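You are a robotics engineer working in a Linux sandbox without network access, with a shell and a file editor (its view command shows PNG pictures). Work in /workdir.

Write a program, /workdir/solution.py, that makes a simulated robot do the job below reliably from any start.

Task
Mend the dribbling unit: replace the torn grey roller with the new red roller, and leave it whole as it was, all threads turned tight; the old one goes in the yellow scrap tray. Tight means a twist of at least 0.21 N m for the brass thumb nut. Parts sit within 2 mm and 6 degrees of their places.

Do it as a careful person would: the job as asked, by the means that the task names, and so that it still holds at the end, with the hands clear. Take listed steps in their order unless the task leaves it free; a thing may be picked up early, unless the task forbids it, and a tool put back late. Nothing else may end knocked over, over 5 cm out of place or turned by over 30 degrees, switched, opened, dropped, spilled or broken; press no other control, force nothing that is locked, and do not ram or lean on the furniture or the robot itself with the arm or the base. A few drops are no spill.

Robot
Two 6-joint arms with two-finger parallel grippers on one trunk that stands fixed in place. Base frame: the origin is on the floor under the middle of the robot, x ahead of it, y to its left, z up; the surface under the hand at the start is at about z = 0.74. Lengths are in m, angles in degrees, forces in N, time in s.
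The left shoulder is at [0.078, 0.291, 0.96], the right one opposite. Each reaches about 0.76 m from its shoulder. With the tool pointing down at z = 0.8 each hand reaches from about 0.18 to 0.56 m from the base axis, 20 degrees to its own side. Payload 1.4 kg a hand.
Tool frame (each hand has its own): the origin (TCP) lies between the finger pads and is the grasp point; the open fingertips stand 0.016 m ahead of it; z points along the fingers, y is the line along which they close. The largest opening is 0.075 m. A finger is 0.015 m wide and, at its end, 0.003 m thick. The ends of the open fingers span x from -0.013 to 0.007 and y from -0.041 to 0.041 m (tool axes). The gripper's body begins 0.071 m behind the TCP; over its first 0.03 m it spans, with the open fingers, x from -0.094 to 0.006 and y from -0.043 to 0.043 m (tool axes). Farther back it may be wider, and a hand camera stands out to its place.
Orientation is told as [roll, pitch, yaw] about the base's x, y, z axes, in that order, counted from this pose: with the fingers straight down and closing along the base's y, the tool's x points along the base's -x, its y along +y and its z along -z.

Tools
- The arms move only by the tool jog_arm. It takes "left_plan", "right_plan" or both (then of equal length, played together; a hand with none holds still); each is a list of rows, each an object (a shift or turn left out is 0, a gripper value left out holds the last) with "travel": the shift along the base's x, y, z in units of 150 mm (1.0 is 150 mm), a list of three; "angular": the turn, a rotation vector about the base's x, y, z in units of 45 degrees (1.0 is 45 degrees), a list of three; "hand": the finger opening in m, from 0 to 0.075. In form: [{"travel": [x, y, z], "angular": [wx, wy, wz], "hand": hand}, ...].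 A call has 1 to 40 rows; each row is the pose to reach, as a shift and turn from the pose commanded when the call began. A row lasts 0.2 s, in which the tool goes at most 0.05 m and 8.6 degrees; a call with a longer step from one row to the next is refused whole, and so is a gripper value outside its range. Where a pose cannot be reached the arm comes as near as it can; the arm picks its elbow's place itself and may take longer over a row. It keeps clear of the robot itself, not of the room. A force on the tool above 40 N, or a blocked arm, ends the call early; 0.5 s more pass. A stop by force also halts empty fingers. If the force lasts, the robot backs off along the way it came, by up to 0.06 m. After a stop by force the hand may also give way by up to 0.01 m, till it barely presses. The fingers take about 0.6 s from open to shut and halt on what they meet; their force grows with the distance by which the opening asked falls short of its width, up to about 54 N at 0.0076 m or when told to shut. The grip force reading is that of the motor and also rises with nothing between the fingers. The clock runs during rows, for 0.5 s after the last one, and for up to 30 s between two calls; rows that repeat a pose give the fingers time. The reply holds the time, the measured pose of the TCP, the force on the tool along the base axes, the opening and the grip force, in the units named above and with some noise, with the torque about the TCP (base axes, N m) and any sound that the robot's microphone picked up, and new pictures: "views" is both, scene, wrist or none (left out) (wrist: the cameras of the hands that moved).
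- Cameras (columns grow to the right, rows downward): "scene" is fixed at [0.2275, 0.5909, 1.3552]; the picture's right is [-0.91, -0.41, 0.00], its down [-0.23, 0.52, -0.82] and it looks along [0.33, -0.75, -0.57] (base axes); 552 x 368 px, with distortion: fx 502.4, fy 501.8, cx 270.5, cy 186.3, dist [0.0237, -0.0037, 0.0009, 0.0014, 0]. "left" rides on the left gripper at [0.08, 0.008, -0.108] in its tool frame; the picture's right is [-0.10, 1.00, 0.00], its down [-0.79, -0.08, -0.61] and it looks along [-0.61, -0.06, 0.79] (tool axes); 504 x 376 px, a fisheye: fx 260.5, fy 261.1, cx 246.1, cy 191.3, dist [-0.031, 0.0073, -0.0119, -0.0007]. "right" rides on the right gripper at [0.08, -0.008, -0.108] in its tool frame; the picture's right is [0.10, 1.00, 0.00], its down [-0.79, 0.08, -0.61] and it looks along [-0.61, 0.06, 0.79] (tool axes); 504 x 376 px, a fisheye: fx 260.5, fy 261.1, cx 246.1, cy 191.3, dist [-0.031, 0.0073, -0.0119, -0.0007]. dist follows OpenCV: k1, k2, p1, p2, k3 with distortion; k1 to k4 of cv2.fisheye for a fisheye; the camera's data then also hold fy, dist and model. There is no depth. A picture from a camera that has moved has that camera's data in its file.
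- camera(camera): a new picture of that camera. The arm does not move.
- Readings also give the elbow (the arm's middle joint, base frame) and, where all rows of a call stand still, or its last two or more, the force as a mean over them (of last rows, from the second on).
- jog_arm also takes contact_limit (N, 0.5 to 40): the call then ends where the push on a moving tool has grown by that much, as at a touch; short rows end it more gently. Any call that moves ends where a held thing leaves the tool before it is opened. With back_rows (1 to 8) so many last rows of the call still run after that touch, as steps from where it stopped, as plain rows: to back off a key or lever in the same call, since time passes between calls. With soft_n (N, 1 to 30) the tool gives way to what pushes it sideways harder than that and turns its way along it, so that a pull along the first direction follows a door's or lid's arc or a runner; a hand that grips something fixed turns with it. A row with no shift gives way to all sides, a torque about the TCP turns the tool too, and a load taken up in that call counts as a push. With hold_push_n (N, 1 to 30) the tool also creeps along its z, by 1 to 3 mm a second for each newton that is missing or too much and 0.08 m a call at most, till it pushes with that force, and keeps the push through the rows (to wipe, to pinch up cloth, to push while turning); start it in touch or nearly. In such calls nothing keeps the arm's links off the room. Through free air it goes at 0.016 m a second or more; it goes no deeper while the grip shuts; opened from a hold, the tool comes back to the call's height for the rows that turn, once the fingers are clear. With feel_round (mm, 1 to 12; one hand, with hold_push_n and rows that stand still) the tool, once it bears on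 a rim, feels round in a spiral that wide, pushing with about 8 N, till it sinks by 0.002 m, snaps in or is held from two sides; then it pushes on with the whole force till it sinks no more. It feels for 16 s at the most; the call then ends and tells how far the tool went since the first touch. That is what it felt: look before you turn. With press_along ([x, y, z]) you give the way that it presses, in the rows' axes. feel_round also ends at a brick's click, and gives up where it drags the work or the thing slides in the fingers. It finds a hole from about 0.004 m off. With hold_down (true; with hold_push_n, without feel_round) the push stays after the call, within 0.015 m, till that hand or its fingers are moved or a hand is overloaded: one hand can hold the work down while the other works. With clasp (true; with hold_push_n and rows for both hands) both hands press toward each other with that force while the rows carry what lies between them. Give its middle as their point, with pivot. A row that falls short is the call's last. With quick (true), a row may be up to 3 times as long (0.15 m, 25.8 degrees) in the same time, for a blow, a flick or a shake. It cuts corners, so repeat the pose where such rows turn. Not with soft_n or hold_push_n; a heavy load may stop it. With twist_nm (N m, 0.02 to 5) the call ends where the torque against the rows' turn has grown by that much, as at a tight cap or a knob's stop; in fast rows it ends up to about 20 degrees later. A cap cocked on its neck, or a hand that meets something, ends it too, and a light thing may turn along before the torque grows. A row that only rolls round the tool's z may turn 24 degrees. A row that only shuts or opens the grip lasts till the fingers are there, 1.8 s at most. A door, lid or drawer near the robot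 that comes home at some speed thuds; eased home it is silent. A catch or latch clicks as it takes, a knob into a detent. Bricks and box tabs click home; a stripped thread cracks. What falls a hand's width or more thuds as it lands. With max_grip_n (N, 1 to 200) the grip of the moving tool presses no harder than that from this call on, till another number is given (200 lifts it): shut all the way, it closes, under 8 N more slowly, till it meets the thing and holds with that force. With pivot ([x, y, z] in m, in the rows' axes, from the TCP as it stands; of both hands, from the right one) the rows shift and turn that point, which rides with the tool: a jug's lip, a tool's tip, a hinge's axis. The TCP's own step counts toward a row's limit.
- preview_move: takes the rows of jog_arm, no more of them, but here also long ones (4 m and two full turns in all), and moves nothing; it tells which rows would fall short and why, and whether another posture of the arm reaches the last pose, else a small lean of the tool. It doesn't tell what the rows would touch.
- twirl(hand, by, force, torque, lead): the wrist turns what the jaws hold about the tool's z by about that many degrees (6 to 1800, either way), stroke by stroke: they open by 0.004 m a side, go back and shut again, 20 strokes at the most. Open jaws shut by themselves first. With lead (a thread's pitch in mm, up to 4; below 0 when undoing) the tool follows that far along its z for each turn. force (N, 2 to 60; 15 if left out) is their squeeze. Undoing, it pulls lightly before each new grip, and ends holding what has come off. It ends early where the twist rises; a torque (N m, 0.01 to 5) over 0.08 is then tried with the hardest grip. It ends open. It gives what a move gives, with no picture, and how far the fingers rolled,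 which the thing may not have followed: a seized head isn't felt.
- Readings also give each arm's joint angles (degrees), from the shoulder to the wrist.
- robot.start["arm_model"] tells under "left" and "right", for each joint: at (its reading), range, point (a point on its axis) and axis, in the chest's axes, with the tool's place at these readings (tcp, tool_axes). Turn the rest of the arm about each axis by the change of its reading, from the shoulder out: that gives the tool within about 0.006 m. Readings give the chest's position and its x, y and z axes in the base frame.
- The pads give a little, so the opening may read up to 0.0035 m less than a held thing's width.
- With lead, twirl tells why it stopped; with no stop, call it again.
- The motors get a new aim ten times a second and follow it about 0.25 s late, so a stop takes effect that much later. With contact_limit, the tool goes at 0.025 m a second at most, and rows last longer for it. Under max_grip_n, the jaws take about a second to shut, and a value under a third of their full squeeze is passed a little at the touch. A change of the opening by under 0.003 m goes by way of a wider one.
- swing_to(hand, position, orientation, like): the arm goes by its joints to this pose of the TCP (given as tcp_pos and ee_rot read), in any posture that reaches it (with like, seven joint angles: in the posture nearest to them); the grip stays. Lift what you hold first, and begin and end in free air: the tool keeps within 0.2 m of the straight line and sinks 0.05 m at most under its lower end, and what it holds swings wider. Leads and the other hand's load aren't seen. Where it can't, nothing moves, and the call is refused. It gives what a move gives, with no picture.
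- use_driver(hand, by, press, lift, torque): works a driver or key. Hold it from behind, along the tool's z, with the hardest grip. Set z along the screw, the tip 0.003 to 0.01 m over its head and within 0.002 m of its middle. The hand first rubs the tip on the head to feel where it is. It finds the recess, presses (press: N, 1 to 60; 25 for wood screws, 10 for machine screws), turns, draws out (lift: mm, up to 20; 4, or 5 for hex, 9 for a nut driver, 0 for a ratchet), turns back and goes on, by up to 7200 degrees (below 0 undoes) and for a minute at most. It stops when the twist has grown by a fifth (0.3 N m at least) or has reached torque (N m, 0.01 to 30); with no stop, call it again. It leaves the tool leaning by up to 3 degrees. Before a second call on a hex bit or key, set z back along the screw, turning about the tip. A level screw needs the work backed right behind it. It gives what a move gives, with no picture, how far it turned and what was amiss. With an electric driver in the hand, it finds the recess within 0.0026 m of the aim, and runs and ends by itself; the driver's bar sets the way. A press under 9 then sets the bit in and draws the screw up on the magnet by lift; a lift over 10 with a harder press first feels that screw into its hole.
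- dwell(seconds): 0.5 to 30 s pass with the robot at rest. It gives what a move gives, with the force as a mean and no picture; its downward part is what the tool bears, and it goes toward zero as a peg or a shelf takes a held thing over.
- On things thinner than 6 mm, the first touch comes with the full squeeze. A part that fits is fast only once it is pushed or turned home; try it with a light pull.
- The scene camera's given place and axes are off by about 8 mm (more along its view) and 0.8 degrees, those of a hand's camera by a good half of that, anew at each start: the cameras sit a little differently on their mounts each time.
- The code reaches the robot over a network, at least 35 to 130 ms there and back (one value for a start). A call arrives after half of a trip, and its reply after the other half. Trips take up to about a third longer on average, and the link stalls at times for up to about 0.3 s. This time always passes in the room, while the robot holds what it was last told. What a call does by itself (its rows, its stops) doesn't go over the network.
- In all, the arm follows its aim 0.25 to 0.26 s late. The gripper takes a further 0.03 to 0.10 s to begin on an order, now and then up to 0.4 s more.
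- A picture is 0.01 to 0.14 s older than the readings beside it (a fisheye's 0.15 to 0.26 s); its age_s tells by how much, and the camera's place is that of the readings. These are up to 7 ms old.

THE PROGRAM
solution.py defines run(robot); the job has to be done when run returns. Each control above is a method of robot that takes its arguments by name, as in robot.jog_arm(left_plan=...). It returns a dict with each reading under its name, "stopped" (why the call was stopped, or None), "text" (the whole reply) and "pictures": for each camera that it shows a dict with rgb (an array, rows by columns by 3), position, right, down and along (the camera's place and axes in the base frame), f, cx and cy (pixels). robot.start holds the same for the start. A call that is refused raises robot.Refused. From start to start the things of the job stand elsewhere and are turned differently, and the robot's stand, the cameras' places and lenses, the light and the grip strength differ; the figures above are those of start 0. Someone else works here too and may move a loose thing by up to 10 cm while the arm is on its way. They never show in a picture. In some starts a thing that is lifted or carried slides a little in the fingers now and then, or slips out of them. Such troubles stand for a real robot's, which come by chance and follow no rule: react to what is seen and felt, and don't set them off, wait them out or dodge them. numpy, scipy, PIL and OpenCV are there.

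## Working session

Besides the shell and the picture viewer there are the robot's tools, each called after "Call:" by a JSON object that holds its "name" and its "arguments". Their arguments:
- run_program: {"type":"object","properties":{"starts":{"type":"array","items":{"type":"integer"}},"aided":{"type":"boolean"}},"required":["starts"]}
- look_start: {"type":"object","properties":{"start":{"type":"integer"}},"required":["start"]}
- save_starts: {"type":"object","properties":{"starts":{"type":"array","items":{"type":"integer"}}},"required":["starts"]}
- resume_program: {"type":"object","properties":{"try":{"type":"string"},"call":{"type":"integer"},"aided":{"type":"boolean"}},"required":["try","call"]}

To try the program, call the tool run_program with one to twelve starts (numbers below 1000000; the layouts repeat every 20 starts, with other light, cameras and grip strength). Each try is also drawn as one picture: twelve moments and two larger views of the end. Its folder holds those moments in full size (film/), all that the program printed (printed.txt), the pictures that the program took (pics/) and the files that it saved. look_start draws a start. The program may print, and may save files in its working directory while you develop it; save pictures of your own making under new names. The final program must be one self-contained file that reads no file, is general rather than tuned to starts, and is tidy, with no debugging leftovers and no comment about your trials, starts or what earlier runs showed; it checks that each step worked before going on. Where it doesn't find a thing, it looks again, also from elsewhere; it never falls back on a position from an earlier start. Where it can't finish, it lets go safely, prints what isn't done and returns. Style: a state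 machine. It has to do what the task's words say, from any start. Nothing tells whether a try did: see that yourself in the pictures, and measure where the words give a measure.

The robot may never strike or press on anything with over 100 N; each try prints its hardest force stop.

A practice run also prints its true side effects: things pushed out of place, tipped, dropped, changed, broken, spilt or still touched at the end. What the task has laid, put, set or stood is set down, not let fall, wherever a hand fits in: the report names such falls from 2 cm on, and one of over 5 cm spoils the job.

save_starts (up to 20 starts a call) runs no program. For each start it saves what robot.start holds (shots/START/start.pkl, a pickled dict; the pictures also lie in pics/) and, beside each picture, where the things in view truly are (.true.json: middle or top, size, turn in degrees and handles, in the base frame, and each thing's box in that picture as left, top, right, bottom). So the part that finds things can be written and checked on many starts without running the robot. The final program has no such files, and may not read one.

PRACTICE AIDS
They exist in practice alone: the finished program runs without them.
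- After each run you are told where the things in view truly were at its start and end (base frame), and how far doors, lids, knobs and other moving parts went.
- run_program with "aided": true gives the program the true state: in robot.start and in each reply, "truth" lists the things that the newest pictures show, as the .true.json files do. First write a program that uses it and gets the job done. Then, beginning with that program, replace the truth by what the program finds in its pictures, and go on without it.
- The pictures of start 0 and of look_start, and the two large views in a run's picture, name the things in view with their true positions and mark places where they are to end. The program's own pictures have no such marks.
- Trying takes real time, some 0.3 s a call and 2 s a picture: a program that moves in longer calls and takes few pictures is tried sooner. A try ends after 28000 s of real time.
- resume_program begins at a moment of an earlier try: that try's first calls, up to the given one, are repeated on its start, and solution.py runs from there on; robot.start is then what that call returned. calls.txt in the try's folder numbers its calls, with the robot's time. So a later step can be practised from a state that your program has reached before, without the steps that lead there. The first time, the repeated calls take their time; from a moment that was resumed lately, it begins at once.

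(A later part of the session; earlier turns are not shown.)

```bash
cd /workdir; cat src/a_geo.py src/b_model.py src/c_parts.py
```

```text
"""Mend the dribbling unit: swap the torn grey roller for the new red one.

The wrist cameras fit edge models of the unit and its parts to every picture, which gives the
hand's true place whatever the joint readings say. A state machine takes the unit apart, swaps
the roller, puts the unit together again and checks each step by sight or by touch.
"""
import itertools
from collections import Counter
from dataclasses import dataclass, replace
from enum import Enum
from functools import cache

import cv2
import numpy as np
from scipy import ndimage
from scipy.spatial import ConvexHull
from scipy.spatial.transform import Rotation

MM = 0.001
TABLE_Z = 0.74
X, Y, Z = np.eye(3)
FINGERS_DOWN = np.diag([-1.0, 1.0, -1.0])


# ---------------------------------------------------------------------------------- geometry

def vec(*millimetres):
    return np.array(millimetres, float) * MM


def norm(v):
    return float(np.linalg.norm(v))


def unit_vector(v):
    return v / (np.linalg.norm(v, axis=-1, keepdims=True) + 1e-12)


def wrap(degrees):
    return (degrees + 180) % 360 - 180


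def turn(rotvec):
    return cv2.Rodrigues(np.array(rotvec, float))[0]


def rotvec_of(matrices):
    return Rotation.from_matrix(matrices.reshape(-1, 3, 3)).as_rotvec().reshape(matrices.shape[:-1])


def pose(position=(0, 0, 0), rotation=np.eye(3)):
    result = np.eye(4)
    result[:3, :3], result[:3, 3] = rotation, position
    return result


def inverse(frame):
    return pose(-frame[:3, :3].T @ frame[:3, 3], frame[:3, :3].T)


def apply(frame, points):
    return points @ frame[:3, :3].T + frame[:3, 3]


def upright(position, yaw=0.0):
    return pose(position, turn(Z * np.radians(yaw)))


def yaw_of(frame):
    return float(np.degrees(np.arctan2(-frame[0, 1], frame[1, 1])))


def shifted(frame, shift):
    return pose(frame[:3, 3] + shift, frame[:3, :3])


def nudged(frame, twist, about=None):
    """The frame turned by twist[3:] about a point (its origin by default), then shifted."""
    about = frame[:3, 3] if about is None else about
    rotation = turn(twist[3:])
    return pose(about + twist[:3] + rotation @ (frame[:3, 3] - about), rotation @ frame[:3, :3])


def difference(goal, frame):
    """The twist by which nudged() takes the frame to the goal."""
    rotation = goal[..., :3, :3] @ frame[..., :3, :3].swapaxes(-1, -2)
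    return np.concatenate([(goal - frame)[..., :3, 3], rotvec_of(rotation)], axis=-1)


def gap(first, second):
    """One length for how far two poses lie apart; a radian counts as 0.1 m."""
    return norm(difference(first, second) * [1, 1, 1, 0.1, 0.1, 0.1])


def spun(axis, degrees):
    return pose(rotation=turn(axis * np.radians(degrees)))


def tilt_of(frame):
    return float(np.degrees(np.arccos(np.clip(frame[2, 2], -1, 1))))


def tool_at(point, yaw, lean, pinch=np.zeros(3)):
    """The tool with the given point of it at a place, leaning forward from fingers down."""
    axes = turn(Z * np.radians(yaw)) @ turn(-Y * np.radians(lean)) @ FINGERS_DOWN
    return pose(point - axes @ pinch, axes)


# ------------------------------------------------------------------------------ shape models

NOTHING, STEEL, DARK, GREY, BLUE, BRASS, RED, WHITE, HOLE, FINGER = range(10)
EDGE_STEP = 1.5 * MM


class Solid:
    """A convex body bounded by planes and, if it is a cylinder, by its round wall."""

    def __init__(self, planes, colour, ridges=(), axis=None, centre=None, radius=None, span=None):
        self.planes, self.colour, self.ridges = np.array(planes, float), colour, ridges
        self.axis, self.centre, self.radius, self.span = axis, centre, radius, span

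    def radial(self, vectors):
        return vectors - (vectors @ self.axis)[..., None] * self.axis

    def distance(self, points):
        """How far the points lie outside the body, at the least."""
        outside = (points @ self.planes[:, :3].T + self.planes[:, 3]).max(axis=1)
        if self.axis is None:
            return outside
        return np.maximum(outside, np.linalg.norm(self.radial(points - self.centre), axis=1) - self.radius)

    def hit(self, eye, rays):
        """How far each ray goes before it enters the body; infinite if it misses."""
        slope = rays @ self.planes[:, :3].T
        reach = -(self.planes[:, :3] @ eye + self.planes[:, 3]) / np.where(slope == 0, 1e-12, slope)
        enter = np.where(slope < 0, reach, -np.inf).max(axis=1)
        leave = np.where(slope >= 0, reach, np.inf).min(axis=1)
        if self.axis is not None:
            start, across = self.radial(eye - self.centre), self.radial(rays)
            a, b = (across ** 2).sum(axis=1) + 1e-12, across @ start
            square = b * b - a * (start @ start - self.radius ** 2)
            root = np.sqrt(np.maximum(square, 0))
            enter = np.where(square > 0, np.maximum(enter, (-b - root) / a), np.inf)
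            leave = np.minimum(leave, (-b + root) / a)
        return np.where((enter < leave) & (enter > 0), enter, np.inf)

    def edges(self):
        """Points on the edges, with the outward normals of the two faces that meet there."""
        if self.axis is not None:
            first = np.roll(self.axis, 1)
            angles = np.linspace(0, 2 * np.pi, max(12, int(6.3 * self.radius / EDGE_STEP)), False)
            out = np.outer(np.cos(angles), first) + np.outer(np.sin(angles), np.cross(self.axis, first))
            for end, sign in zip(self.span, (-1, 1)):
                yield (self.centre + end * self.axis + self.radius * out, out,
                       np.tile(sign * self.axis, (len(out), 1)))
        for start, end, first, second in self.ridges:
            points = points_along(start, end)
            yield points, np.tile(first, (len(points), 1)), np.tile(second, (len(points), 1))

    def outline(self, eye):
        """The two lines along which a cylinder's wall turns out of sight."""
        toward = self.radial(eye - self.centre)
        cosine = min(self.radius / norm(toward), 1.0)
        toward = unit_vector(toward)
        for sign in (-1, 1):
            out = cosine * toward + sign * np.sqrt(1 - cosine ** 2) * np.cross(self.axis, toward)
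            yield points_along(*(self.centre + self.radius * out + end * self.axis for end in self.span))


def points_along(start, end):
    count = max(1, int(norm(end - start) / EDGE_STEP - 0.37))
    return start + np.outer((np.arange(count) + 1) / (count + 1), end - start)


def hull(colour, corners):
    corners = np.array(corners, float) * MM
    skin, faces = ConvexHull(corners), {}
    for triangle, plane in zip(skin.simplices, skin.equations):
        for pair in itertools.combinations(sorted(triangle), 2):
            faces.setdefault(pair, []).append(plane[:3])
    ridges = [(corners[i], corners[j], first, second)
              for (i, j), (first, second) in sorted(faces.items()) if first @ second < 0.9]
    return Solid(np.unique(skin.equations.round(9), axis=0), colour, ridges)


def box(colour, xs, ys, zs):
    return hull(colour, list(itertools.product(xs, ys, zs)))


def cylinder(colour, axis, centre, radius, span):
    span = np.sort(span) * MM
    planes = [np.r_[-axis, span[0]], np.r_[axis, -span[1]]]
    return Solid(planes, colour, (), axis, vec(*centre), radius * MM, span)


class Shape:
    """A rigid thing made of solids; the blinds only hide what lies behind them."""

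    def __init__(self, solids, blinds=()):
        self.solids, self.bodies = list(solids), list(solids) + list(blinds)
        points, tangents = [np.zeros((0, 3))], [np.zeros((0, 3))]
        for solid in self.solids:
            for spots, first, second in solid.edges():
                corner, left, right = (self.colour_at(spots + 0.3 * MM * way)
                                       for way in (first + second, first - second, second - first))
                flush = (corner == NOTHING) & ((left == solid.colour) | (right == solid.colour))
                buried = (left != NOTHING) & (right != NOTHING)
                crease = (corner == solid.colour) & ~buried
                keep = ~(flush | buried | crease)
                points.append(spots[keep])
                tangents.append(unit_vector(np.cross(first, second))[keep])
        self.points, self.tangents = np.vstack(points), np.vstack(tangents)
        self.middle, self.extent = (self.points.min(axis=0) + self.points.max(axis=0)) / 2, np.ptp(self.points, axis=0) / 2

    def colour_at(self, points):
        colours = np.full(len(points), NOTHING)
        for solid in self.solids:
            colours[solid.distance(points) <= 0] = solid.colour
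        return colours

    def distance(self, points):
        """How far the points lie outside the shape; far ones are measured from the box round it."""
        distances = np.linalg.norm(np.maximum(np.abs(points - self.middle) - self.extent, 0), axis=1)
        near = distances < 30 * MM
        if near.any():
            distances[near] = np.min([solid.distance(points[near]) for solid in self.bodies], axis=0)
        return distances

    def edge_points(self, eye):
        points, tangents = [self.points], [self.tangents]
        for solid in self.solids:
            if solid.axis is not None:
                for line in solid.outline(eye):
                    points.append(line)
                    tangents.append(np.tile(solid.axis, (len(line), 1)))
        return np.vstack(points), np.vstack(tangents)


def cast(scene, rays):
    """Distance and colour of what each ray from the camera meets first."""
    depth, colours = np.full(len(rays), np.inf), np.full(len(rays), NOTHING)
    for shape, frame in scene:
        eye, local = inverse(frame)[:3, 3], rays @ frame[:3, :3]
        for solid in shape.bodies:
            reach = solid.hit(eye, local)
            nearer = reach < depth
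            depth[nearer], colours[nearer] = reach[nearer], solid.colour
    return depth, colours


def placed(pieces, frame):
    return [(shape, frame @ seat) for shape, seat in pieces]


def distance_to(scene, points):
    return np.min([shape.distance(apply(inverse(frame), points)) for shape, frame in scene], axis=0)


# ------------------------------------------------------------------------------------- parts

# The unit's frame lies on the table under the middle of its plate: y runs along the roller away
# from the gear, x from the roller toward the studs. Sizes in the shapes are in millimetres.
SIDES = (-1, 1)
ROLLER_SEAT, BRIDGE_SEAT = pose(vec(-14, 0, 38)), pose(vec(17, 0, 46))
NUT_SEATS = {side: pose(vec(17, 52 * side, 56)) for side in SIDES}


def cheek(side):
    across = (47 * side, 59 * side)
    return [box(STEEL, (-30, -22.6), across, (7, 45.7)), box(STEEL, (-5.4, 30), across, (7, 45.7)),
            box(STEEL, (-26, 0), across, (7, 29.5)), box(STEEL, (-26, 0), (56 * side, 59 * side), (20, 45.7)),
            cylinder(WHITE, Z, (17, 52 * side, 0), 2.9, (44, 70.8))]


def roller(colour):
    return Shape([cylinder(colour, Y, (0, 0, 0), 12.7, (-34.3, 34.3)), cylinder(WHITE, Y, (0, 0, 0), 13, (-44, -37.7)),
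                  cylinder(WHITE, Y, (0, 0, 0), 1.8, (-50, 50))]
                 + [cylinder(STEEL, Y, (0, 0, 0), 7.7, (48.8 * side, 54.2 * side)) for side in SIDES])


def tray_walls(side):
    corners = [(flare, wall, end, z) for flare, z in ((0, 0), (4, 35)) for wall in (0, 3) for end in SIDES]
    return [hull(BRASS, [(side * (56 + flare - wall), end * (81 + flare), z) for flare, wall, end, z in corners]),
            hull(BRASS, [(end * (56 + flare), side * (81 + flare - wall), z) for flare, wall, end, z in corners])]


RIG = Shape(
    [box(DARK, (-48, 48), (-85, 85), (0, 7)), box(BRASS, (-1, 12), (-35, -22), (6, 32.5))] + cheek(-1) + cheek(1)
    + [cylinder(WHITE, Z, (41 * end, 78 * side, 0), 1.9, (6, 7.8)) for end in SIDES for side in SIDES],
    [cylinder(STEEL, Y, (5, 0, 24), 8, (-46, 6)), box(DARK, (-20, -8), (39, 47), (7, 28))])
BRIDGE = Shape(
    [box(BLUE, (-12, 12), (-60, 60), (0, 9.7)), box(BLUE, (-7.5, 7.5), (-25.5, 25.5), (9, 21.4))]
    + [box(BLUE, (-43.8, -11), (46.2 * side, 60 * side), (0, 9.7)) for side in SIDES]
    + [cylinder(HOLE, Z, (0, 52 * side, 0), 3.3, (5, 10.05)) for side in SIDES])
NUT = Shape([cylinder(BRASS, Z, (0, 0, 0), 13.75, (5.5, 14.2)), cylinder(BRASS, Z, (0, 0, 0), 6.5, (0, 6)),
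             cylinder(HOLE, Z, (0, 0, 0), 2.9, (-0.35, 14.55))])
OLD_ROLLER, NEW_ROLLER = roller(GREY), roller(RED)
TRAY = Shape([box(BRASS, (-56, 56), (-81, 81), (0, 4))] + [wall for side in SIDES for wall in tray_walls(side)])
WHOLE_UNIT = ([(RIG, np.eye(4)), (BRIDGE, BRIDGE_SEAT), (OLD_ROLLER, ROLLER_SEAT)]
              + [(NUT, seat) for seat in NUT_SEATS.values()])

FINGER_TIP = [(6.3, 0, 16), (6.3, 2.9, 16), (-3.7, 0, 16), (-3.7, 2.9, 16)]
FINGER_NECK = [(6, 0, 3.4), (6, 5.4, 3.4), (-15, 0, 3.4), (-15, 2.9, 3.4)]
FINGER_WAIST = [(7, 0, -34), (7, 18, -34), (-55, 0, -34), (-55, 9, -34)]
FINGER_ROOT = [(8, 0, -48), (8, 25, -48), (-94, 0, -47), (-94, 26, -47)]
FINGER_BLIND = [(7, 0, -70), (7, 38, -58), (-62, 0, -70), (-40, 35, -60)]


def fingers(opening):
    def pair(corners):
        return [hull(FINGER, [(x, side * (y + opening / MM / 2), z) for x, y, z in corners]) for side in SIDES]
    return Shape(pair(FINGER_TIP + FINGER_NECK),
                 pair(FINGER_NECK + FINGER_BLIND) + [box(FINGER, (-90, 12), (-70, 70), (-100, -58))])


@cache
def hand_spheres(opening):
    """Centres and radii of balls that stand for the hand, and which of them are the fingertips."""
    sections = np.array([FINGER_TIP, FINGER_NECK, FINGER_WAIST, FINGER_ROOT], float)
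    sections = np.concatenate([sections, (sections[:, :2] + sections[:, 2:]) / 2], axis=1)
    finger = np.vstack([sections[3:].reshape(-1, 3)] + [np.linspace(lower, upper, count, False).reshape(-1, 3)
                                                        for lower, upper, count in zip(sections, sections[1:], (2, 5, 2))])
    finger[:, 1] += opening / MM / 2
    body = list(itertools.product((-94, -60, -25, 6), (-43, -15, 15, 43), (-62, -101)))
    wrist = [(85 * np.cos(angle) - 44, 85 * np.sin(angle), -136) for angle in np.radians(range(0, 360, 45))]
    centres = np.vstack([finger, finger * [1, -1, 1], body, wrist, [(89, 0, -120)]])
    return centres * MM, np.r_[np.zeros(len(centres) - 1), 19] * MM, centres[:, 2] > -35


@dataclass(frozen=True, eq=False)
class Grasp:
    """A pose of the tool on a part, with the part's width there."""
    tool: np.ndarray
    width: float
    cost: float = 0.0
    spare: float = 16 * MM   # by which the fingers open wider as they come
    slant: float = 0.0       # of their way there, from straight down (0) to along the fingers (1)
    askew: float = 0.0       # degrees by which they turn the part as they shut

    @property
    def opening(self):
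        return round(self.width + self.spare, 4)

    def way_out(self, frame):
        return unit_vector((1 - self.slant) * Z - self.slant * frame[:3, :3] @ self.tool[:3, 2])


def pinching(point, width, yaw, lean, depth=5, cost=0):
    """A grasp with the fingertips some millimetres past a point of the part."""
    return Grasp(tool_at(vec(*point), yaw, lean, vec(0.5, 0, 16 - depth)), width * MM, cost)


def on_nut(yaw, lean=30, **options):
    return pinching((0, 0, 9.5), 27.5, yaw, lean, **options)


def on_boss(yaw, lean, **options):
    return pinching((0, 0, 18.5), 51, yaw, lean, **options)


def on_roller(yaw, lean, along, depth=7.5, cost=0):
    return pinching((0, along, 0), 25.4, yaw, lean, depth, cost)


def in_tight_places(grasps):
    return [replace(grasp, spare=spare * MM, slant=slant, cost=grasp.cost + extra + slant)
            for grasp in grasps for spare, extra in ((16, 0), (9, 4)) for slant in (0, 0.5, 1)]


def from_askew(grasps):
    return [replace(grasp, tool=spun(Z, askew) @ grasp.tool, spare=48 * MM, askew=askew, cost=abs(askew) / 2)
            for grasp in grasps for askew in (-35, 35, -50, 50)]


def attitudes(pitches, rolls):
    return [spun(Z, yaw) @ spun(X, pitch) @ spun(Y, roll) for yaw in range(0, 360, 20) for pitch in pitches for roll in rolls]


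@dataclass(frozen=True, eq=False)
class Kind:
    """What a kind of thing looks like and how it is handled."""
    shape: Shape
    colour: int
    length: float            # of its coloured patch, seen from above
    top: float               # height of that patch when it lies on the table
    rest: float = 0.0        # height of its frame when it lies on the table
    play: float = 0.0        # by which it may show off its seat and still be in it
    thread: float = 0.0      # by which it sinks in its seat as it is screwed on
    hovers: tuple = ()       # heights over its seat at which the hand stops to look
    grasps: tuple = ()       # for when it sits in the unit or on the table
    rescues: tuple = ()      # more grasps, for when it has fallen
    turns: tuple = ()        # turns that leave it the same
    axis: tuple = None       # about which it is round
    twins: tuple = ()        # moves after which it looks much the same
    tumbles: tuple = ()      # attitudes in which to look for it when it has fallen
    yaws: tuple = ()         # at which it is laid aside
    stands: tuple = ((0,),)  # groups of rolls at which it can be set down, the best first


NUT_KIND = Kind(
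    NUT, BRASS, 30 * MM, 11 * MM, play=2.5 * MM, thread=6 * MM, hovers=vec(29, 20, 13),
    grasps=[on_nut(0), on_nut(0, 15, cost=4)],
    rescues=in_tight_places([on_nut(0, lean, depth=depth, cost=5 - depth) for lean in range(0, 360, 10) for depth in (5, 2)]
                            + [pinching((0, 0, 1), 13, 0, lean, 2, 6) for lean in range(150, 211, 15)]),
    turns=[spun(Z, degrees) for degrees in range(0, 360, 30)], axis=Z, twins=[pose(vec(0, 0, 19.7)) @ spun(Y, 180)],
    tumbles=attitudes([0], range(0, 181, 30)), yaws=[0],
    stands=[(0,), (-10, 10), (-20, 20), (-90, 90, -80, 80, -100, 100), (180, -165, 165)])
BRIDGE_KIND = Kind(
    BRIDGE, BLUE, 120 * MM, 10 * MM, play=2.5 * MM, hovers=vec(45, 36, 29),
    grasps=[on_boss(yaw, lean, cost=cost) for yaw in (0, 180) for lean, cost in ((30, 0), (18, 3), (0, 6))],
    rescues=in_tight_places(
        [on_boss(yaw, lean) for yaw in (0, 180) for lean in range(-110, 111, 10)]
        + [pinching((0, 0, 4.85), 24, yaw, lean, 2, 3) for yaw in (-90, 90) for lean in range(0, 360, 20)]
        + [pinching((-34, 53.1 * side, 4.85), 13.8, yaw, lean, 3, 5)
           for side in SIDES for yaw in (0, 180) for lean in range(0, 360, 10)]),
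    turns=[np.eye(4)], tumbles=attitudes([0, -25, 25], [0, -30, 30, -60, 60, -90, 90, 120, 195]),
    yaws=(0, -30, 30, -60, 60), stands=[(0,), (-10, 10), (-20, 20), (35, 45), (90, 111), (122,), (198,)])
OLD_KIND = Kind(
    OLD_ROLLER, GREY, 72 * MM, 15 * MM, 13 * MM, play=3.5 * MM, hovers=vec(45, 30, 20),
    grasps=[on_roller(yaw, *style) for yaw in (-90, 90) for style in
            ((25, 16, 7.5, 0), (33, 16, 7.5, 1), (14, 16, 7.5, 2), (2, 16, 7.5, 4), (-15, 16, 7.5, 6),
             (25, -16, 7.5, 3), (35, -22, 7.5, 5), (20, 18, 4.5, 5), (20, -18, 4.5, 6))],
    rescues=in_tight_places([on_roller(yaw, lean, along, depth, 7.5 - depth) for yaw in (-90, 90)
                             for lean in range(-60, 76, 15) for along in (-26, 0, 26) for depth in (7.5, 3.5)])
    + from_askew([on_roller(yaw, lean, 0, 5) for yaw in (-90, 90) for lean in (30, 45)]),
    turns=[spun(Y, degrees) for degrees in (0, -17, 17)], axis=Y, twins=[spun(Z, 180)],
    tumbles=attitudes([0, -20, 20, -40, 40], [0]), yaws=range(0, 360, 30))
NEW_KIND = replace(OLD_KIND, shape=NEW_ROLLER, colour=RED)
TRAY_KIND = Kind(TRAY, BRASS, 180 * MM, 20 * MM)
UNIT_KIND = replace(BRIDGE_KIND, top=56 * MM)


class Part:
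    """A loose thing: where it is or was last known to be, and whether that is its seat in the unit."""

    def __init__(self, name, kind, seat=None):
        self.name, self.kind, self.seat = name, kind, seat
        self.frame, self.lost, self.seated, self.tight = None, True, False, False

    def lose(self):
        self.lost, self.seated, self.tight = True, False, False

    def lies_at(self, frame):
        """Takes a pose found by sight; a round part is spun so that it is gripped from the sides."""
        if self.kind.axis is not None and tilt_of(frame) > 1:
            axis, up = self.kind.axis, frame[2, :3]
            first = np.roll(axis, 1)
            frame = frame @ pose(rotation=turn(axis * np.arctan2(up @ np.cross(axis, first), up @ first)))
        self.frame, self.lost = frame, False

    @property
    def on_table(self):
        heights = apply(self.frame, self.kind.shape.points)[:, 2] - TABLE_Z
        return heights.min() < 5 * MM and heights.max() < 35 * MM
```

```bash
cd /workdir; cat src/d_vis.py src/e_arm.py
```

```text
# ------------------------------------------------------------------------------------ vision

def ramp(values, low, high):
    return np.clip((values - low) / (high - low), 0, 1).astype(np.float32)


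def sample(image, pixels):
    pixels = pixels.astype(np.float32)
    return cv2.remap(image, pixels[..., 0], pixels[..., 1], cv2.INTER_LINEAR,
                     borderMode=cv2.BORDER_REPLICATE)


class View:
    """One picture with its lens, its colour maps and the camera's pose."""

    def __init__(self, picture):
        self.focal = np.array([picture["f"], picture["fy"]])
        self.centre = np.array([picture["cx"], picture["cy"]])
        self.dist, self.fisheye = picture["dist"], picture["model"] == "fisheye"
        axes = np.array([picture["right"], picture["down"], picture["along"]]).T
        self.camera = pose(picture["position"], Rotation.from_matrix(axes).as_matrix())
        rgb = picture["rgb"].astype(np.float32)
        top, low = rgb.max(axis=2), rgb.min(axis=2)
        grey = np.median(rgb[(top - low < 0.2 * top) & (low > 0.8 * np.percentile(low, 70))], axis=0)
        glare = ramp(rgb[..., :2].min(axis=2), 220, 240) * ramp(rgb[..., 1] - rgb[..., 2], 8, 20)
        self.rgb = rgb = rgb * (150 / grey)
        red, green, blue = cv2.split(rgb)
        total = red + green + blue + 15
        self.light = 0.3 * red + 0.55 * green + 0.15 * blue
        self.tint = {BLUE: ramp((blue - red) / total, 0.06, 0.18),
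                     BRASS: np.maximum(ramp((green - blue) / total, 0.07, 0.17) * ramp(red - green, -8, 0),
                                       glare * ramp(green - blue, 8, 20)),
                     RED: ramp((red - green) / total, 0.14, 0.26) * ramp((green - blue) / total, 0.15, 0.1)}
        self.plain = 1 - np.maximum.reduce(list(self.tint.values()))
        layers = cv2.GaussianBlur(cv2.merge([self.light, 0.4 * (red - green), 0.4 * (blue - green)]), (0, 0), 0.5)
        self.slopes = [cv2.Sobel(layers, cv2.CV_32F, dx, 1 - dx, scale=0.125) for dx in (1, 0)]
        self.level = cv2.blur(self.light, (7, 7)) + 25
        dark = ndimage.label(top < 14)[0]
        rim = np.isin(dark, dark[[0, 0, -1, -1], [0, -1, 0, -1]]) & (dark > 0)
        self.valid = cv2.erode((~rim).astype(np.float32), np.ones((7, 7)), borderValue=0)

    def stretch(self, x):
        k, square = self.dist, x * x
        if self.fisheye:
            return 1 + square * (k[0] + square * (k[1] + square * (k[2] + square * k[3])))
        return 1 + square * (k[0] + square * (k[1] + square * k[4]))

    def pixels(self, points):
        """Where points in the camera's own axes fall in the picture."""
        radius = np.hypot(points[..., 0], points[..., 1]) + 1e-12
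        x = np.minimum(np.arctan2(radius, points[..., 2]), 1.3)
        x = x if self.fisheye else np.tan(x)
        return self.centre + self.focal * points[..., :2] * (x * self.stretch(x) / radius)[..., None]

    def rays(self, pixels):
        flat = (np.asarray(pixels, float) - self.centre) / self.focal
        radius = x = np.linalg.norm(flat, axis=-1) + 1e-12
        for _ in range(8):
            x = radius / self.stretch(np.minimum(x, 1.3))
        angle = x if self.fisheye else np.arctan(x)
        return np.concatenate([flat * (np.sin(angle) / radius)[..., None], np.cos(angle)[..., None]], -1)

    def project(self, points):
        return self.pixels(apply(inverse(self.camera), points))

    def on_level(self, pixels, height):
        """Where the rays through these pixels meet a level plane."""
        rays, eye = self.rays(pixels) @ self.camera[:3, :3].T, self.camera[:3, 3]
        return eye + rays * ((height - eye[2]) / np.minimum(rays[..., 2], -1e-3))[..., None]

    def local(self, scene):
        back = inverse(self.camera)
        return [(shape, back @ frame) for shape, frame in scene]

    def visible(self, points, scene):
        """Which of these points lie in the picture, hidden by nothing in the scene."""
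        points = apply(inverse(self.camera), points)
        depth = cast(self.local(scene), unit_vector(points))[0]
        inside = sample(self.valid, self.pixels(points)[None])[0] > 0.99
        return inside & (depth > np.linalg.norm(points, axis=1) - 1.2 * MM)

    def bare_table(self, shaded=False):
        """Which pixels show the plain top of the table; where it is shaded, faint things pass for table too."""
        shade = cv2.GaussianBlur(np.log(self.light + 15), (0, 0), 1.2)
        slope = np.hypot(*(cv2.Sobel(shade, cv2.CV_32F, dx, 1 - dx, scale=0.125) for dx in (1, 0)))
        chroma = np.ptp(cv2.blur(self.rgb, (3, 3)), axis=2) / (self.light + 15)
        steepest, darkest = (0.055, 25) if shaded else (0.018, 60)
        even = (slope < steepest) & (chroma < 0.25) & (self.plain > 0.7) & (self.light > darkest) & (self.valid > 0.5)
        labels, count = ndimage.label(ndimage.binary_erosion(even, np.ones((3, 3))))
        index = np.arange(1, count + 1)
        areas, levels = ndimage.sum(even, labels, index), np.array(ndimage.median(self.light, labels, index))
        table = index[(areas > 2500) & (levels > 70) & (levels < 1.2 * levels[np.argmax(areas)])] if count else []
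        return ndimage.binary_dilation(np.isin(labels, table), iterations=2)

    def coloured(self, colour):
        """Which pixels have a colour."""
        mask = (self.plain > 0.5) & (self.light < 100) if colour == GREY else self.tint[colour] > 0.5
        return mask & (self.valid > 0.5)

    def likeness(self, colours, others, pixels):
        """How well the picture shows each colour, given the colour across the edge."""
        tints = {colour: sample(image, pixels) for colour, image in self.tint.items()}
        result = sample(self.plain, pixels)
        result[(colours == NOTHING) | (colours == HOLE) | (others == HOLE)] = 1
        for colour, values in tints.items():
            own, beside = colours == colour, (colours == NOTHING) & (others == colour)
            own &= others != HOLE
            result[own], result[beside] = values[own], 1 - values[beside]
        return result


class Edges:
    """The visible edge points of some shapes, and the picture's edges found across each."""

    def __init__(self, view, moving, others, reach):
        scene = moving + others
        points, tangents = [], []
        for shape, frame in moving:
            spots, along = shape.edge_points((inverse(frame) @ view.camera)[:3, 3])
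            points.append(apply(frame, spots))
            tangents.append(along @ frame[:3, :3].T)
        points, tangents = np.vstack(points), np.vstack(tangents)
        pixels = view.project(points)
        along = view.project(points + 0.1 * MM * tangents) - pixels
        normals = unit_vector(along[:, ::-1] * [1, -1])
        sides = [cast(view.local(scene), view.rays(pixels + sign * normals))[1] for sign in (-1.5, 1.5)]
        keep = view.visible(points, scene) & ((sides[0] != NOTHING) | (sides[1] != NOTHING))
        fingers = (sides[0] == FINGER).astype(int) + (sides[1] == FINGER)
        keep &= fingers == (moving[0][0].solids[0].colour == FINGER)
        self.view, self.index = view, np.flatnonzero(keep)
        self.points, self.pixels, self.normals = points[keep], pixels[keep], normals[keep]
        self.sides = [side[keep] for side in sides]
        self.weights = (np.clip(np.linalg.norm(along[keep], axis=1) / 0.15, 0, 1)
                        * np.where(self.sides[0] == self.sides[1], 0.4, 1.0))
        self.steps = np.arange(-reach - 0.5, reach + 0.75, 0.5)
        if keep.any():
            self.measure()

    def measure(self):
        view, normals = self.view, self.normals[:, None, :]
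        pixels = self.pixels[:, None, :] + self.steps[None, :, None] * normals
        dx, dy = (sample(slope, pixels) for slope in view.slopes)
        across = dx * normals[..., :1] + dy * normals[..., 1:]
        slope = np.linalg.norm(across, axis=2)
        aslant = np.linalg.norm(dy * normals[..., :1] - dx * normals[..., 1:], axis=2)
        strength = np.maximum(slope - aslant, 0) / sample(view.level, pixels)
        score = strength ** 2 / (strength ** 2 + 0.035 ** 2) * sample(view.valid, pixels)
        for sign, (own, other) in zip((-1, 1), (self.sides, self.sides[::-1])):
            score *= 0.1 + 0.9 * view.likeness(own, other, pixels + 2 * sign * normals)
            darker = np.isin(own, (DARK, FINGER)) & np.isin(other, (NOTHING, WHITE)) | (own == HOLE) & (other != HOLE)
            score[darker] *= across[darker, :, 0] * sign < 0
        before, here, after = slope[:, :-2], slope[:, 1:-1], slope[:, 2:]
        self.scores = score[:, 1:-1] * ((here > before) & (here >= after))
        self.scores *= here / (ndimage.maximum_filter1d(here, 13, axis=1) + 1e-6)
        self.steps = self.steps[1:-1]
        self.places = self.steps + 0.25 * (before - after) / np.minimum(before - 2 * here + after, -1e-6)

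    def rates(self, basis, about):
        """Pixels across each edge for one unit of each motion in the basis."""
        moved = [self.points + 0.01 * (twist[:3] + np.cross(twist[3:], self.points - about)) for twist in basis]
        return ((self.view.project(np.array(moved)) - self.pixels) * self.normals).sum(axis=2).T / 0.01

    def nearest(self, expected, width):
        """The best edge near each expected place, and how much it counts."""
        worth = self.scores * np.exp(-0.5 * (np.clip(self.places - expected[:, None], -99, 99) / width) ** 2)
        rows, best = np.arange(len(worth)), worth.argmax(axis=1)
        return np.clip(self.places[rows, best], -99, 99), worth[rows, best]

    def search(self, rates, start, random):
        """The motion, of many tried, that lays most of the model's edges on the picture's."""
        spread, best = np.ones(len(start)), np.zeros(len(start))
        rows = np.arange(len(rates))[::1 + len(rates) // 400]
        gaps = self.steps[:, None] - self.steps[None, :]
        for width in (3.0, 2.2, 1.6, 1.2, 1.0):
            table = (self.scores[rows, :, None] * np.exp(-0.5 * (gaps / width) ** 2)).max(axis=1)
            table[:, [0, -1]] = 0
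            trials = best + np.r_[[0 * best], random.normal(size=(1500, len(best)))] * spread
            columns = np.clip(np.rint(2 * (trials @ rates[rows].T - self.steps[0])), 0, len(gaps) - 1)
            worth = table[np.arange(len(rows)), columns.astype(int)] @ self.weights[rows]
            worth = worth / self.weights[rows].sum() - 0.002 * ((trials + start) ** 2).sum(axis=1)
            elite = trials[np.argsort(-worth)[:30]]
            best, spread = elite[0], 1.2 * elite.std(axis=0) + 0.03
        return best


class Fit:
    """Moves shapes, within the motions of a basis of one-sigma twists, onto their edges in a view."""

    def __init__(self, view, moving, others, basis, about, reaches=(14, 7, 3, 3)):
        self.motion, self.match, self.count = np.eye(4), 0.0, 0.0
        self.amounts, self.spread = np.zeros(len(basis)), np.eye(len(basis))
        random = np.random.default_rng(0)
        for reach in reaches:
            edges = Edges(view, [(shape, self.motion @ frame) for shape, frame in moving], others, reach)
            if len(edges.points) < 12:
                self.match = 0.0
                return
            rates = edges.rates(basis, about + self.amounts @ basis[:, :3])
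            step = edges.search(rates, self.amounts, random) if reach > 4 else 0 * self.amounts
            for width in (1.8, 1.4, 1.0, 0.8, 0.8):
                places, worth = edges.nearest(rates @ step, width)
                weighted = rates.T * worth * edges.weights
                self.spread = np.linalg.inv(weighted @ rates + np.eye(len(step)))
                step = self.spread @ (weighted @ places - self.amounts)
            self.amounts = self.amounts + step
            self.motion = nudged(np.eye(4), self.amounts @ basis, about)
            self.count = float(worth @ edges.weights)
            self.match = self.count / edges.weights.sum()


def freedom(shifts, turns, frame=np.eye(4)):
    """A basis of shifts (mm) along and turns (degrees) about a frame's axes."""
    basis = np.zeros((6, 6))
    basis[:3, :3] = (frame[:3, :3] * vec(*shifts)).T
    basis[3:, 3:] = (frame[:3, :3] * np.radians(turns)).T
    return basis[np.r_[shifts, turns] != 0]

# -------------------------------------------------------------------------------------- arms

ROW_SHIFT, ROW_TURN = 0.15, np.radians(45)
JOINTS = [0, 1, 3, 4, 5, 6]
FRICTION = np.radians([0.05, 0.25, 0.2, 0.5, 0.45, 0.45])
LAG_ROWS = np.array([0, 0, 0, 0.44, 0.44, 0.44])
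LARGEST_LAG = np.r_[vec(4, 4, 4), np.radians([2, 2, 2])]
JOINT_STEP = np.radians([7, 6, 8, 6, 9, 13])
ELBOW_UP = np.radians([0, 45, 75, 45, 90, 0])
# How near the fingertips, and the camera at two heights, may come to the robot's own body.
NEAREST_TIPS, CAMERA_HEIGHTS, NEAREST_CAMERA = 0.225, (0.87, 0.89), (0.193, 0.16)


class Trouble(Exception):
    """A step did not work; the text says what."""


class Stopped(Trouble):
    """The robot ended a move early."""


class Linkage:
    """One arm's joints, from the robot's model, with offsets to their readings. It takes stacks of poses too."""

    def __init__(self, model, chest, offsets=0.0):
        self.zero = np.radians(model["at"])[JOINTS] - offsets
        self.limits = np.radians(model["range"])[JOINTS].T
        self.tool = chest @ pose(model["tcp"], Rotation.from_matrix(np.array(model["tool_axes"]).T).as_matrix())
        points = apply(chest, np.array(model["point"])[JOINTS])
        axes = unit_vector(np.array(model["axis"])[JOINTS] @ chest[:3, :3].T)
        self.lines = np.stack([np.c_[axes, np.zeros(6)], np.c_[points, np.ones(6)]], axis=2)
        self.spins = np.zeros((6, 4, 4))
        self.spins[:, :3, :3], self.spins[:, :3, 3] = np.cross(np.eye(3), axes[:, None]), np.cross(points, axes)

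    def forward(self, angles):
        """The tool's pose, and its twist for each joint's turn."""
        angles = (angles - self.zero)[..., None, None]
        links = np.eye(4) + np.sin(angles) * self.spins + (1 - np.cos(angles)) * (self.spins @ self.spins)
        for joint in range(1, 6):
            links[..., joint, :, :] = links[..., joint - 1, :, :] @ links[..., joint, :, :]
        tool, (axes, points) = links[..., 5, :, :] @ self.tool, np.moveaxis((links @ self.lines)[..., :3, :], -1, 0)
        return tool, np.concatenate([np.cross(axes, tool[..., None, :3, 3] - points), axes], axis=-1).swapaxes(-1, -2)

    def solve(self, goals, angles=ELBOW_UP):
        """Joint angles for poses; not a number where a pose is out of reach."""
        scale = np.array([1, 1, 1, 0.2, 0.2, 0.2])[:, None]
        for _ in range(20):
            tools, rates = self.forward(angles)
            errors, rates = scale * difference(goals, tools)[..., None], scale * rates
            reached = np.linalg.norm(errors, axis=-2) < 0.02 * MM
            if reached.all():
                break
            steps = np.linalg.solve(rates.swapaxes(-1, -2) @ rates + 1e-5 * np.eye(6), rates.swapaxes(-1, -2) @ errors)[..., 0]
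            angles = np.clip(angles + steps / np.maximum(1, 2 * np.abs(steps).max(axis=-1, keepdims=True)), *self.limits)
            angles[..., 2] = np.maximum(angles[..., 2], np.radians(16))
        return np.where(reached, angles, np.nan)

    def ease(self, angles):
        """Degrees by which the joints stay clear of their ends and of a stretched elbow."""
        room = np.minimum(angles - self.limits[0], self.limits[1] - angles).min(axis=-1)
        return np.nan_to_num(np.degrees(np.minimum(room, angles[..., 2] - np.radians(30))), nan=-90.0)


def drift_rates(frame):
    """The twists of a frame when all the room shifts along x, y, z or turns about z."""
    return np.c_[np.eye(6)[:, :3], np.r_[np.cross(Z, frame[:3, 3] - 0.5 * X), Z]]


class Hand:
    """One arm with its gripper and camera. Poses are true ones unless named read or aim."""

    def __init__(self, robot, name):
        self.robot, self.name, self.side = robot, name, 1 if name == "left" else -1
        start = robot.start
        self.model = start["arm_model"][name], pose(start["chest position"], np.array(start["chest axes"]).T)
        self.nominal = self.linkage = Linkage(*self.model)
        self.sightings, self.residuals, self.drift = [], [], np.zeros(4)
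        self.note(start)
        self.aim, self.target, self.lead = self.read, self.angles, np.zeros(6)
        self.mount = inverse(self.read) @ View(start["pictures"][name]).camera

    def note(self, reply):
        def get(key):
            return np.array(reply[f"{self.name}_{key}"])
        axes = Rotation.from_euler("xyz", get("ee_rot"), degrees=True).as_matrix() @ FINGERS_DOWN
        self.reply, self.read = reply, pose(get("tcp_pos"), axes)
        rounded = np.radians(get("joint angles"))[JOINTS]
        exact = self.nominal.solve(self.read, rounded)
        self.angles = rounded if np.isnan(exact).any() else exact
        self.force, self.torque, self.opening = get("ft_force"), get("torque"), float(get("opening"))

    def learn(self, true_pose):
        """Takes in a pose found by sight: joint offsets explain what they can, the rest is kept."""
        self.sightings = [(angles, seen) for angles, seen in self.sightings if gap(seen, true_pose) > 0.025]
        self.sightings.append((self.angles, true_pose))
        weights = np.array([1, 1, 1, 0.2, 0.2, 0.2]) / (1.5 * MM)
        rates, errors = [np.diag(1 / np.r_[[0.03] * 6, 0.015, 0.015, 0.003, 0.04])], [np.zeros(10)]
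        for angles, seen in self.sightings:
            tool, joint_rates = self.nominal.forward(angles)
            rates.append(np.c_[joint_rates, drift_rates(tool)] * weights[:, None])
            errors.append(difference(seen, tool) * weights)
        solution = np.linalg.lstsq(np.vstack(rates), np.hstack(errors), rcond=None)[0]
        self.linkage, self.drift = Linkage(*self.model, solution[:6]), solution[6:]
        tools = [self.linkage.forward(angles)[0] for angles, _ in self.sightings]
        self.residuals = [difference(seen, tool) - drift_rates(tool) @ self.drift
                          for (_, seen), tool in zip(self.sightings, tools)]
        self.sighted = np.array(tools)

    def gaps_to_sightings(self, frame):
        apart = self.sighted - frame
        return np.sqrt((apart[:, :3, 3] ** 2).sum(axis=1) + 0.005 * (apart[:, :3, :3] ** 2).sum(axis=(1, 2)))

    def error_at(self, frame):
        """How the true pose differs from the linkage's, as seen in the poses most like this."""
        if not self.sightings:
            return np.zeros(6)
        weights = (self.gaps_to_sightings(frame) + 0.015) ** -4
        return drift_rates(frame) @ self.drift + weights @ np.array(self.residuals) / weights.sum()

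    def pose_at(self, angles):
        tool = self.linkage.forward(angles)[0]
        return nudged(tool, self.error_at(tool))

    @property
    def pose(self):
        return self.pose_at(self.angles)

    @property
    def goal(self):
        return self.pose_at(self.target)

    def joints(self, goal, near=ELBOW_UP):
        rough = nudged(goal, -self.error_at(goal))
        angles = self.linkage.solve(nudged(goal, -self.error_at(rough)), near)
        return None if np.isnan(angles).any() else angles

    def ease(self, goals):
        """How much at ease the joints are in each of some poses, and the hand clear of the robot's body."""
        angles = self.linkage.solve(nudged(np.eye(4), -drift_rates(np.eye(4)) @ self.drift) @ np.asarray(goals))
        tools = self.nominal.forward(angles)[0]
        eyes = tools @ self.mount[:, 3]
        ahead = np.minimum(tools[..., 0, 3] - NEAREST_TIPS, eyes[..., 0] - np.interp(eyes[..., 2], CAMERA_HEIGHTS, NEAREST_CAMERA))
        return np.fmin(self.linkage.ease(angles), ahead / (2 * MM))

    def chain(self, path, start=None):
        """Joint angles along closely spaced poses."""
        chain = [self.target if start is None else start]
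        for goal in path:
            chain.append(self.joints(goal, chain[-1]))
            if chain[-1] is None:
                raise Trouble(f"the {self.name} hand cannot reach {goal[:3, 3].round(3)}")
        return chain

    def line(self, goal, start=None):
        """Joint angles on the straight way to a goal, the tool turning as the joints would."""
        start = self.target if start is None else start
        end = self.joints(goal)
        if end is None:
            raise Trouble(f"the {self.name} hand cannot reach {goal[:3, 3].round(3)}")
        origin, count = self.pose_at(start)[:3, 3], int(np.abs(end - start).max() / 0.08) + 1
        chain = [start]
        for share in np.arange(1, count) / count:
            swung = start + share * (end - start)
            straight = self.joints(pose(origin + share * (goal[:3, 3] - origin), self.pose_at(swung)[:3, :3]), swung)
            chain.append(swung if straight is None else straight)
        return chain + [end]

    def rows(self, chain, step=0.03, pace=1.0):
        """A chain of joint angles cut into rows, with neither the tool nor a joint too fast."""
        places = self.linkage.forward(np.array(chain))[0][:, :3, 3]
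        costs = np.maximum((np.abs(np.diff(chain, axis=0)) / JOINT_STEP).max(axis=1) / pace,
                           np.linalg.norm(np.diff(places, axis=0), axis=1) / step)
        done = np.r_[0, np.cumsum(costs + 1e-6)]
        marks = np.linspace(0, done[-1], int(np.ceil(done[-1])) + 1)[1:]
        return list(np.array([np.interp(marks, done, column) for column in np.transpose(chain)]).T)

    def play(self, rows, opening=None, **options):
        """Sends rows of joint angles, each led by the joints' friction and lag."""
        while len(rows) > 39:
            self.play(rows[:39], opening, **options)
            rows = rows[39:]
        rows = [self.target] + list(rows)
        if norm(rows[-1] - rows[-2]) > 1e-6:
            rows.append(rows[-1])
        aim, lead, plan = self.aim, self.lead, []
        for before, angles in zip(rows, rows[1:]):
            lead = np.clip(lead + 1.5 * (angles - before), -FRICTION, FRICTION)
            last, aim = aim, self.nominal.forward(angles + lead + LAG_ROWS * (angles - before))[0]
            twist, step = difference(aim, self.aim), difference(aim, last)
            plan.append({"travel": (twist[:3] / ROW_SHIFT).tolist(), "angular": (twist[3:] / ROW_TURN).tolist()})
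            if opening is not None:
                plan[-1]["hand"] = float(opening)
            if norm(step[:3]) > 0.048 or norm(step[3:]) > np.radians(8.4):
                options["quick"] = True
        self.note(self.robot.jog_arm(**{f"{self.name}_plan": plan}, **options))
        self.aim, self.target, self.lead = aim, rows[-1], lead
        stop = self.reply["stopped"]
        short = next((key for key in self.reply if key.startswith(f"{self.name} hand")), None)
        if stop or short:
            missed = gap(self.read, aim) > 10 * MM
            self.rest()
            if stop or missed:
                raise Stopped(stop or short)

    def rest(self):
        """Commands the pose that the hand is in, after a call that has moved the command itself."""
        self.aim, self.target, self.lead = self.read, self.angles, np.zeros(6)
        position, orientation, like = (self.reply[f"{self.name}_{key}"] for key in ("tcp_pos", "ee_rot", "joint angles"))
        try:
            self.note(self.robot.swing_to(hand=self.name, position=position, orientation=orientation, like=like))
        except self.robot.Refused:
            pass

    def move(self, goal, step=0.03, opening=None):
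        self.play(self.rows(self.line(goal), step), opening)

    def creep(self, goal):
        """A slow move that aims off by as much as the hand trails its aim now."""
        self.move(nudged(goal, np.clip(difference(self.goal, self.pose), -LARGEST_LAG, LARGEST_LAG)), 0.006)

    def rise(self, height):
        self.move(shifted(self.goal, Z * height), 0.008)

    def grip(self, opening):
        self.play([self.target] * 2, opening)

    def press(self, rows, **options):
        """Lets the hand sink till it bears lightly, about 2 mm a row."""
        self.note(self.robot.jog_arm(**{f"{self.name}_plan": [{"travel": [0, 0, 0]}] * rows},
                                     hold_push_n=3, press_along=[0, 0, -1], **options))

    def look(self):
        self.note(self.robot.dwell(seconds=0.5))
        view = View(self.robot.camera(camera=self.name)["pictures"][self.name])
        view.camera = self.pose @ self.mount
        return view

    def own(self):
        return [(fingers(self.opening), self.pose)]

    def calibrate(self, view):
        """Finds where the camera truly sits, from the fingertips in its picture."""
        tool = self.pose
        fit = Fit(view, self.own(), [], freedom((4, 4, 4), (0.1, 0.1, 0.1), tool), view.camera[:3, 3], (24, 12, 6, 3, 3))
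        if fit.match > 0.6:
            self.mount = inverse(fit.motion @ tool) @ view.camera
        return fit.match > 0.6
```

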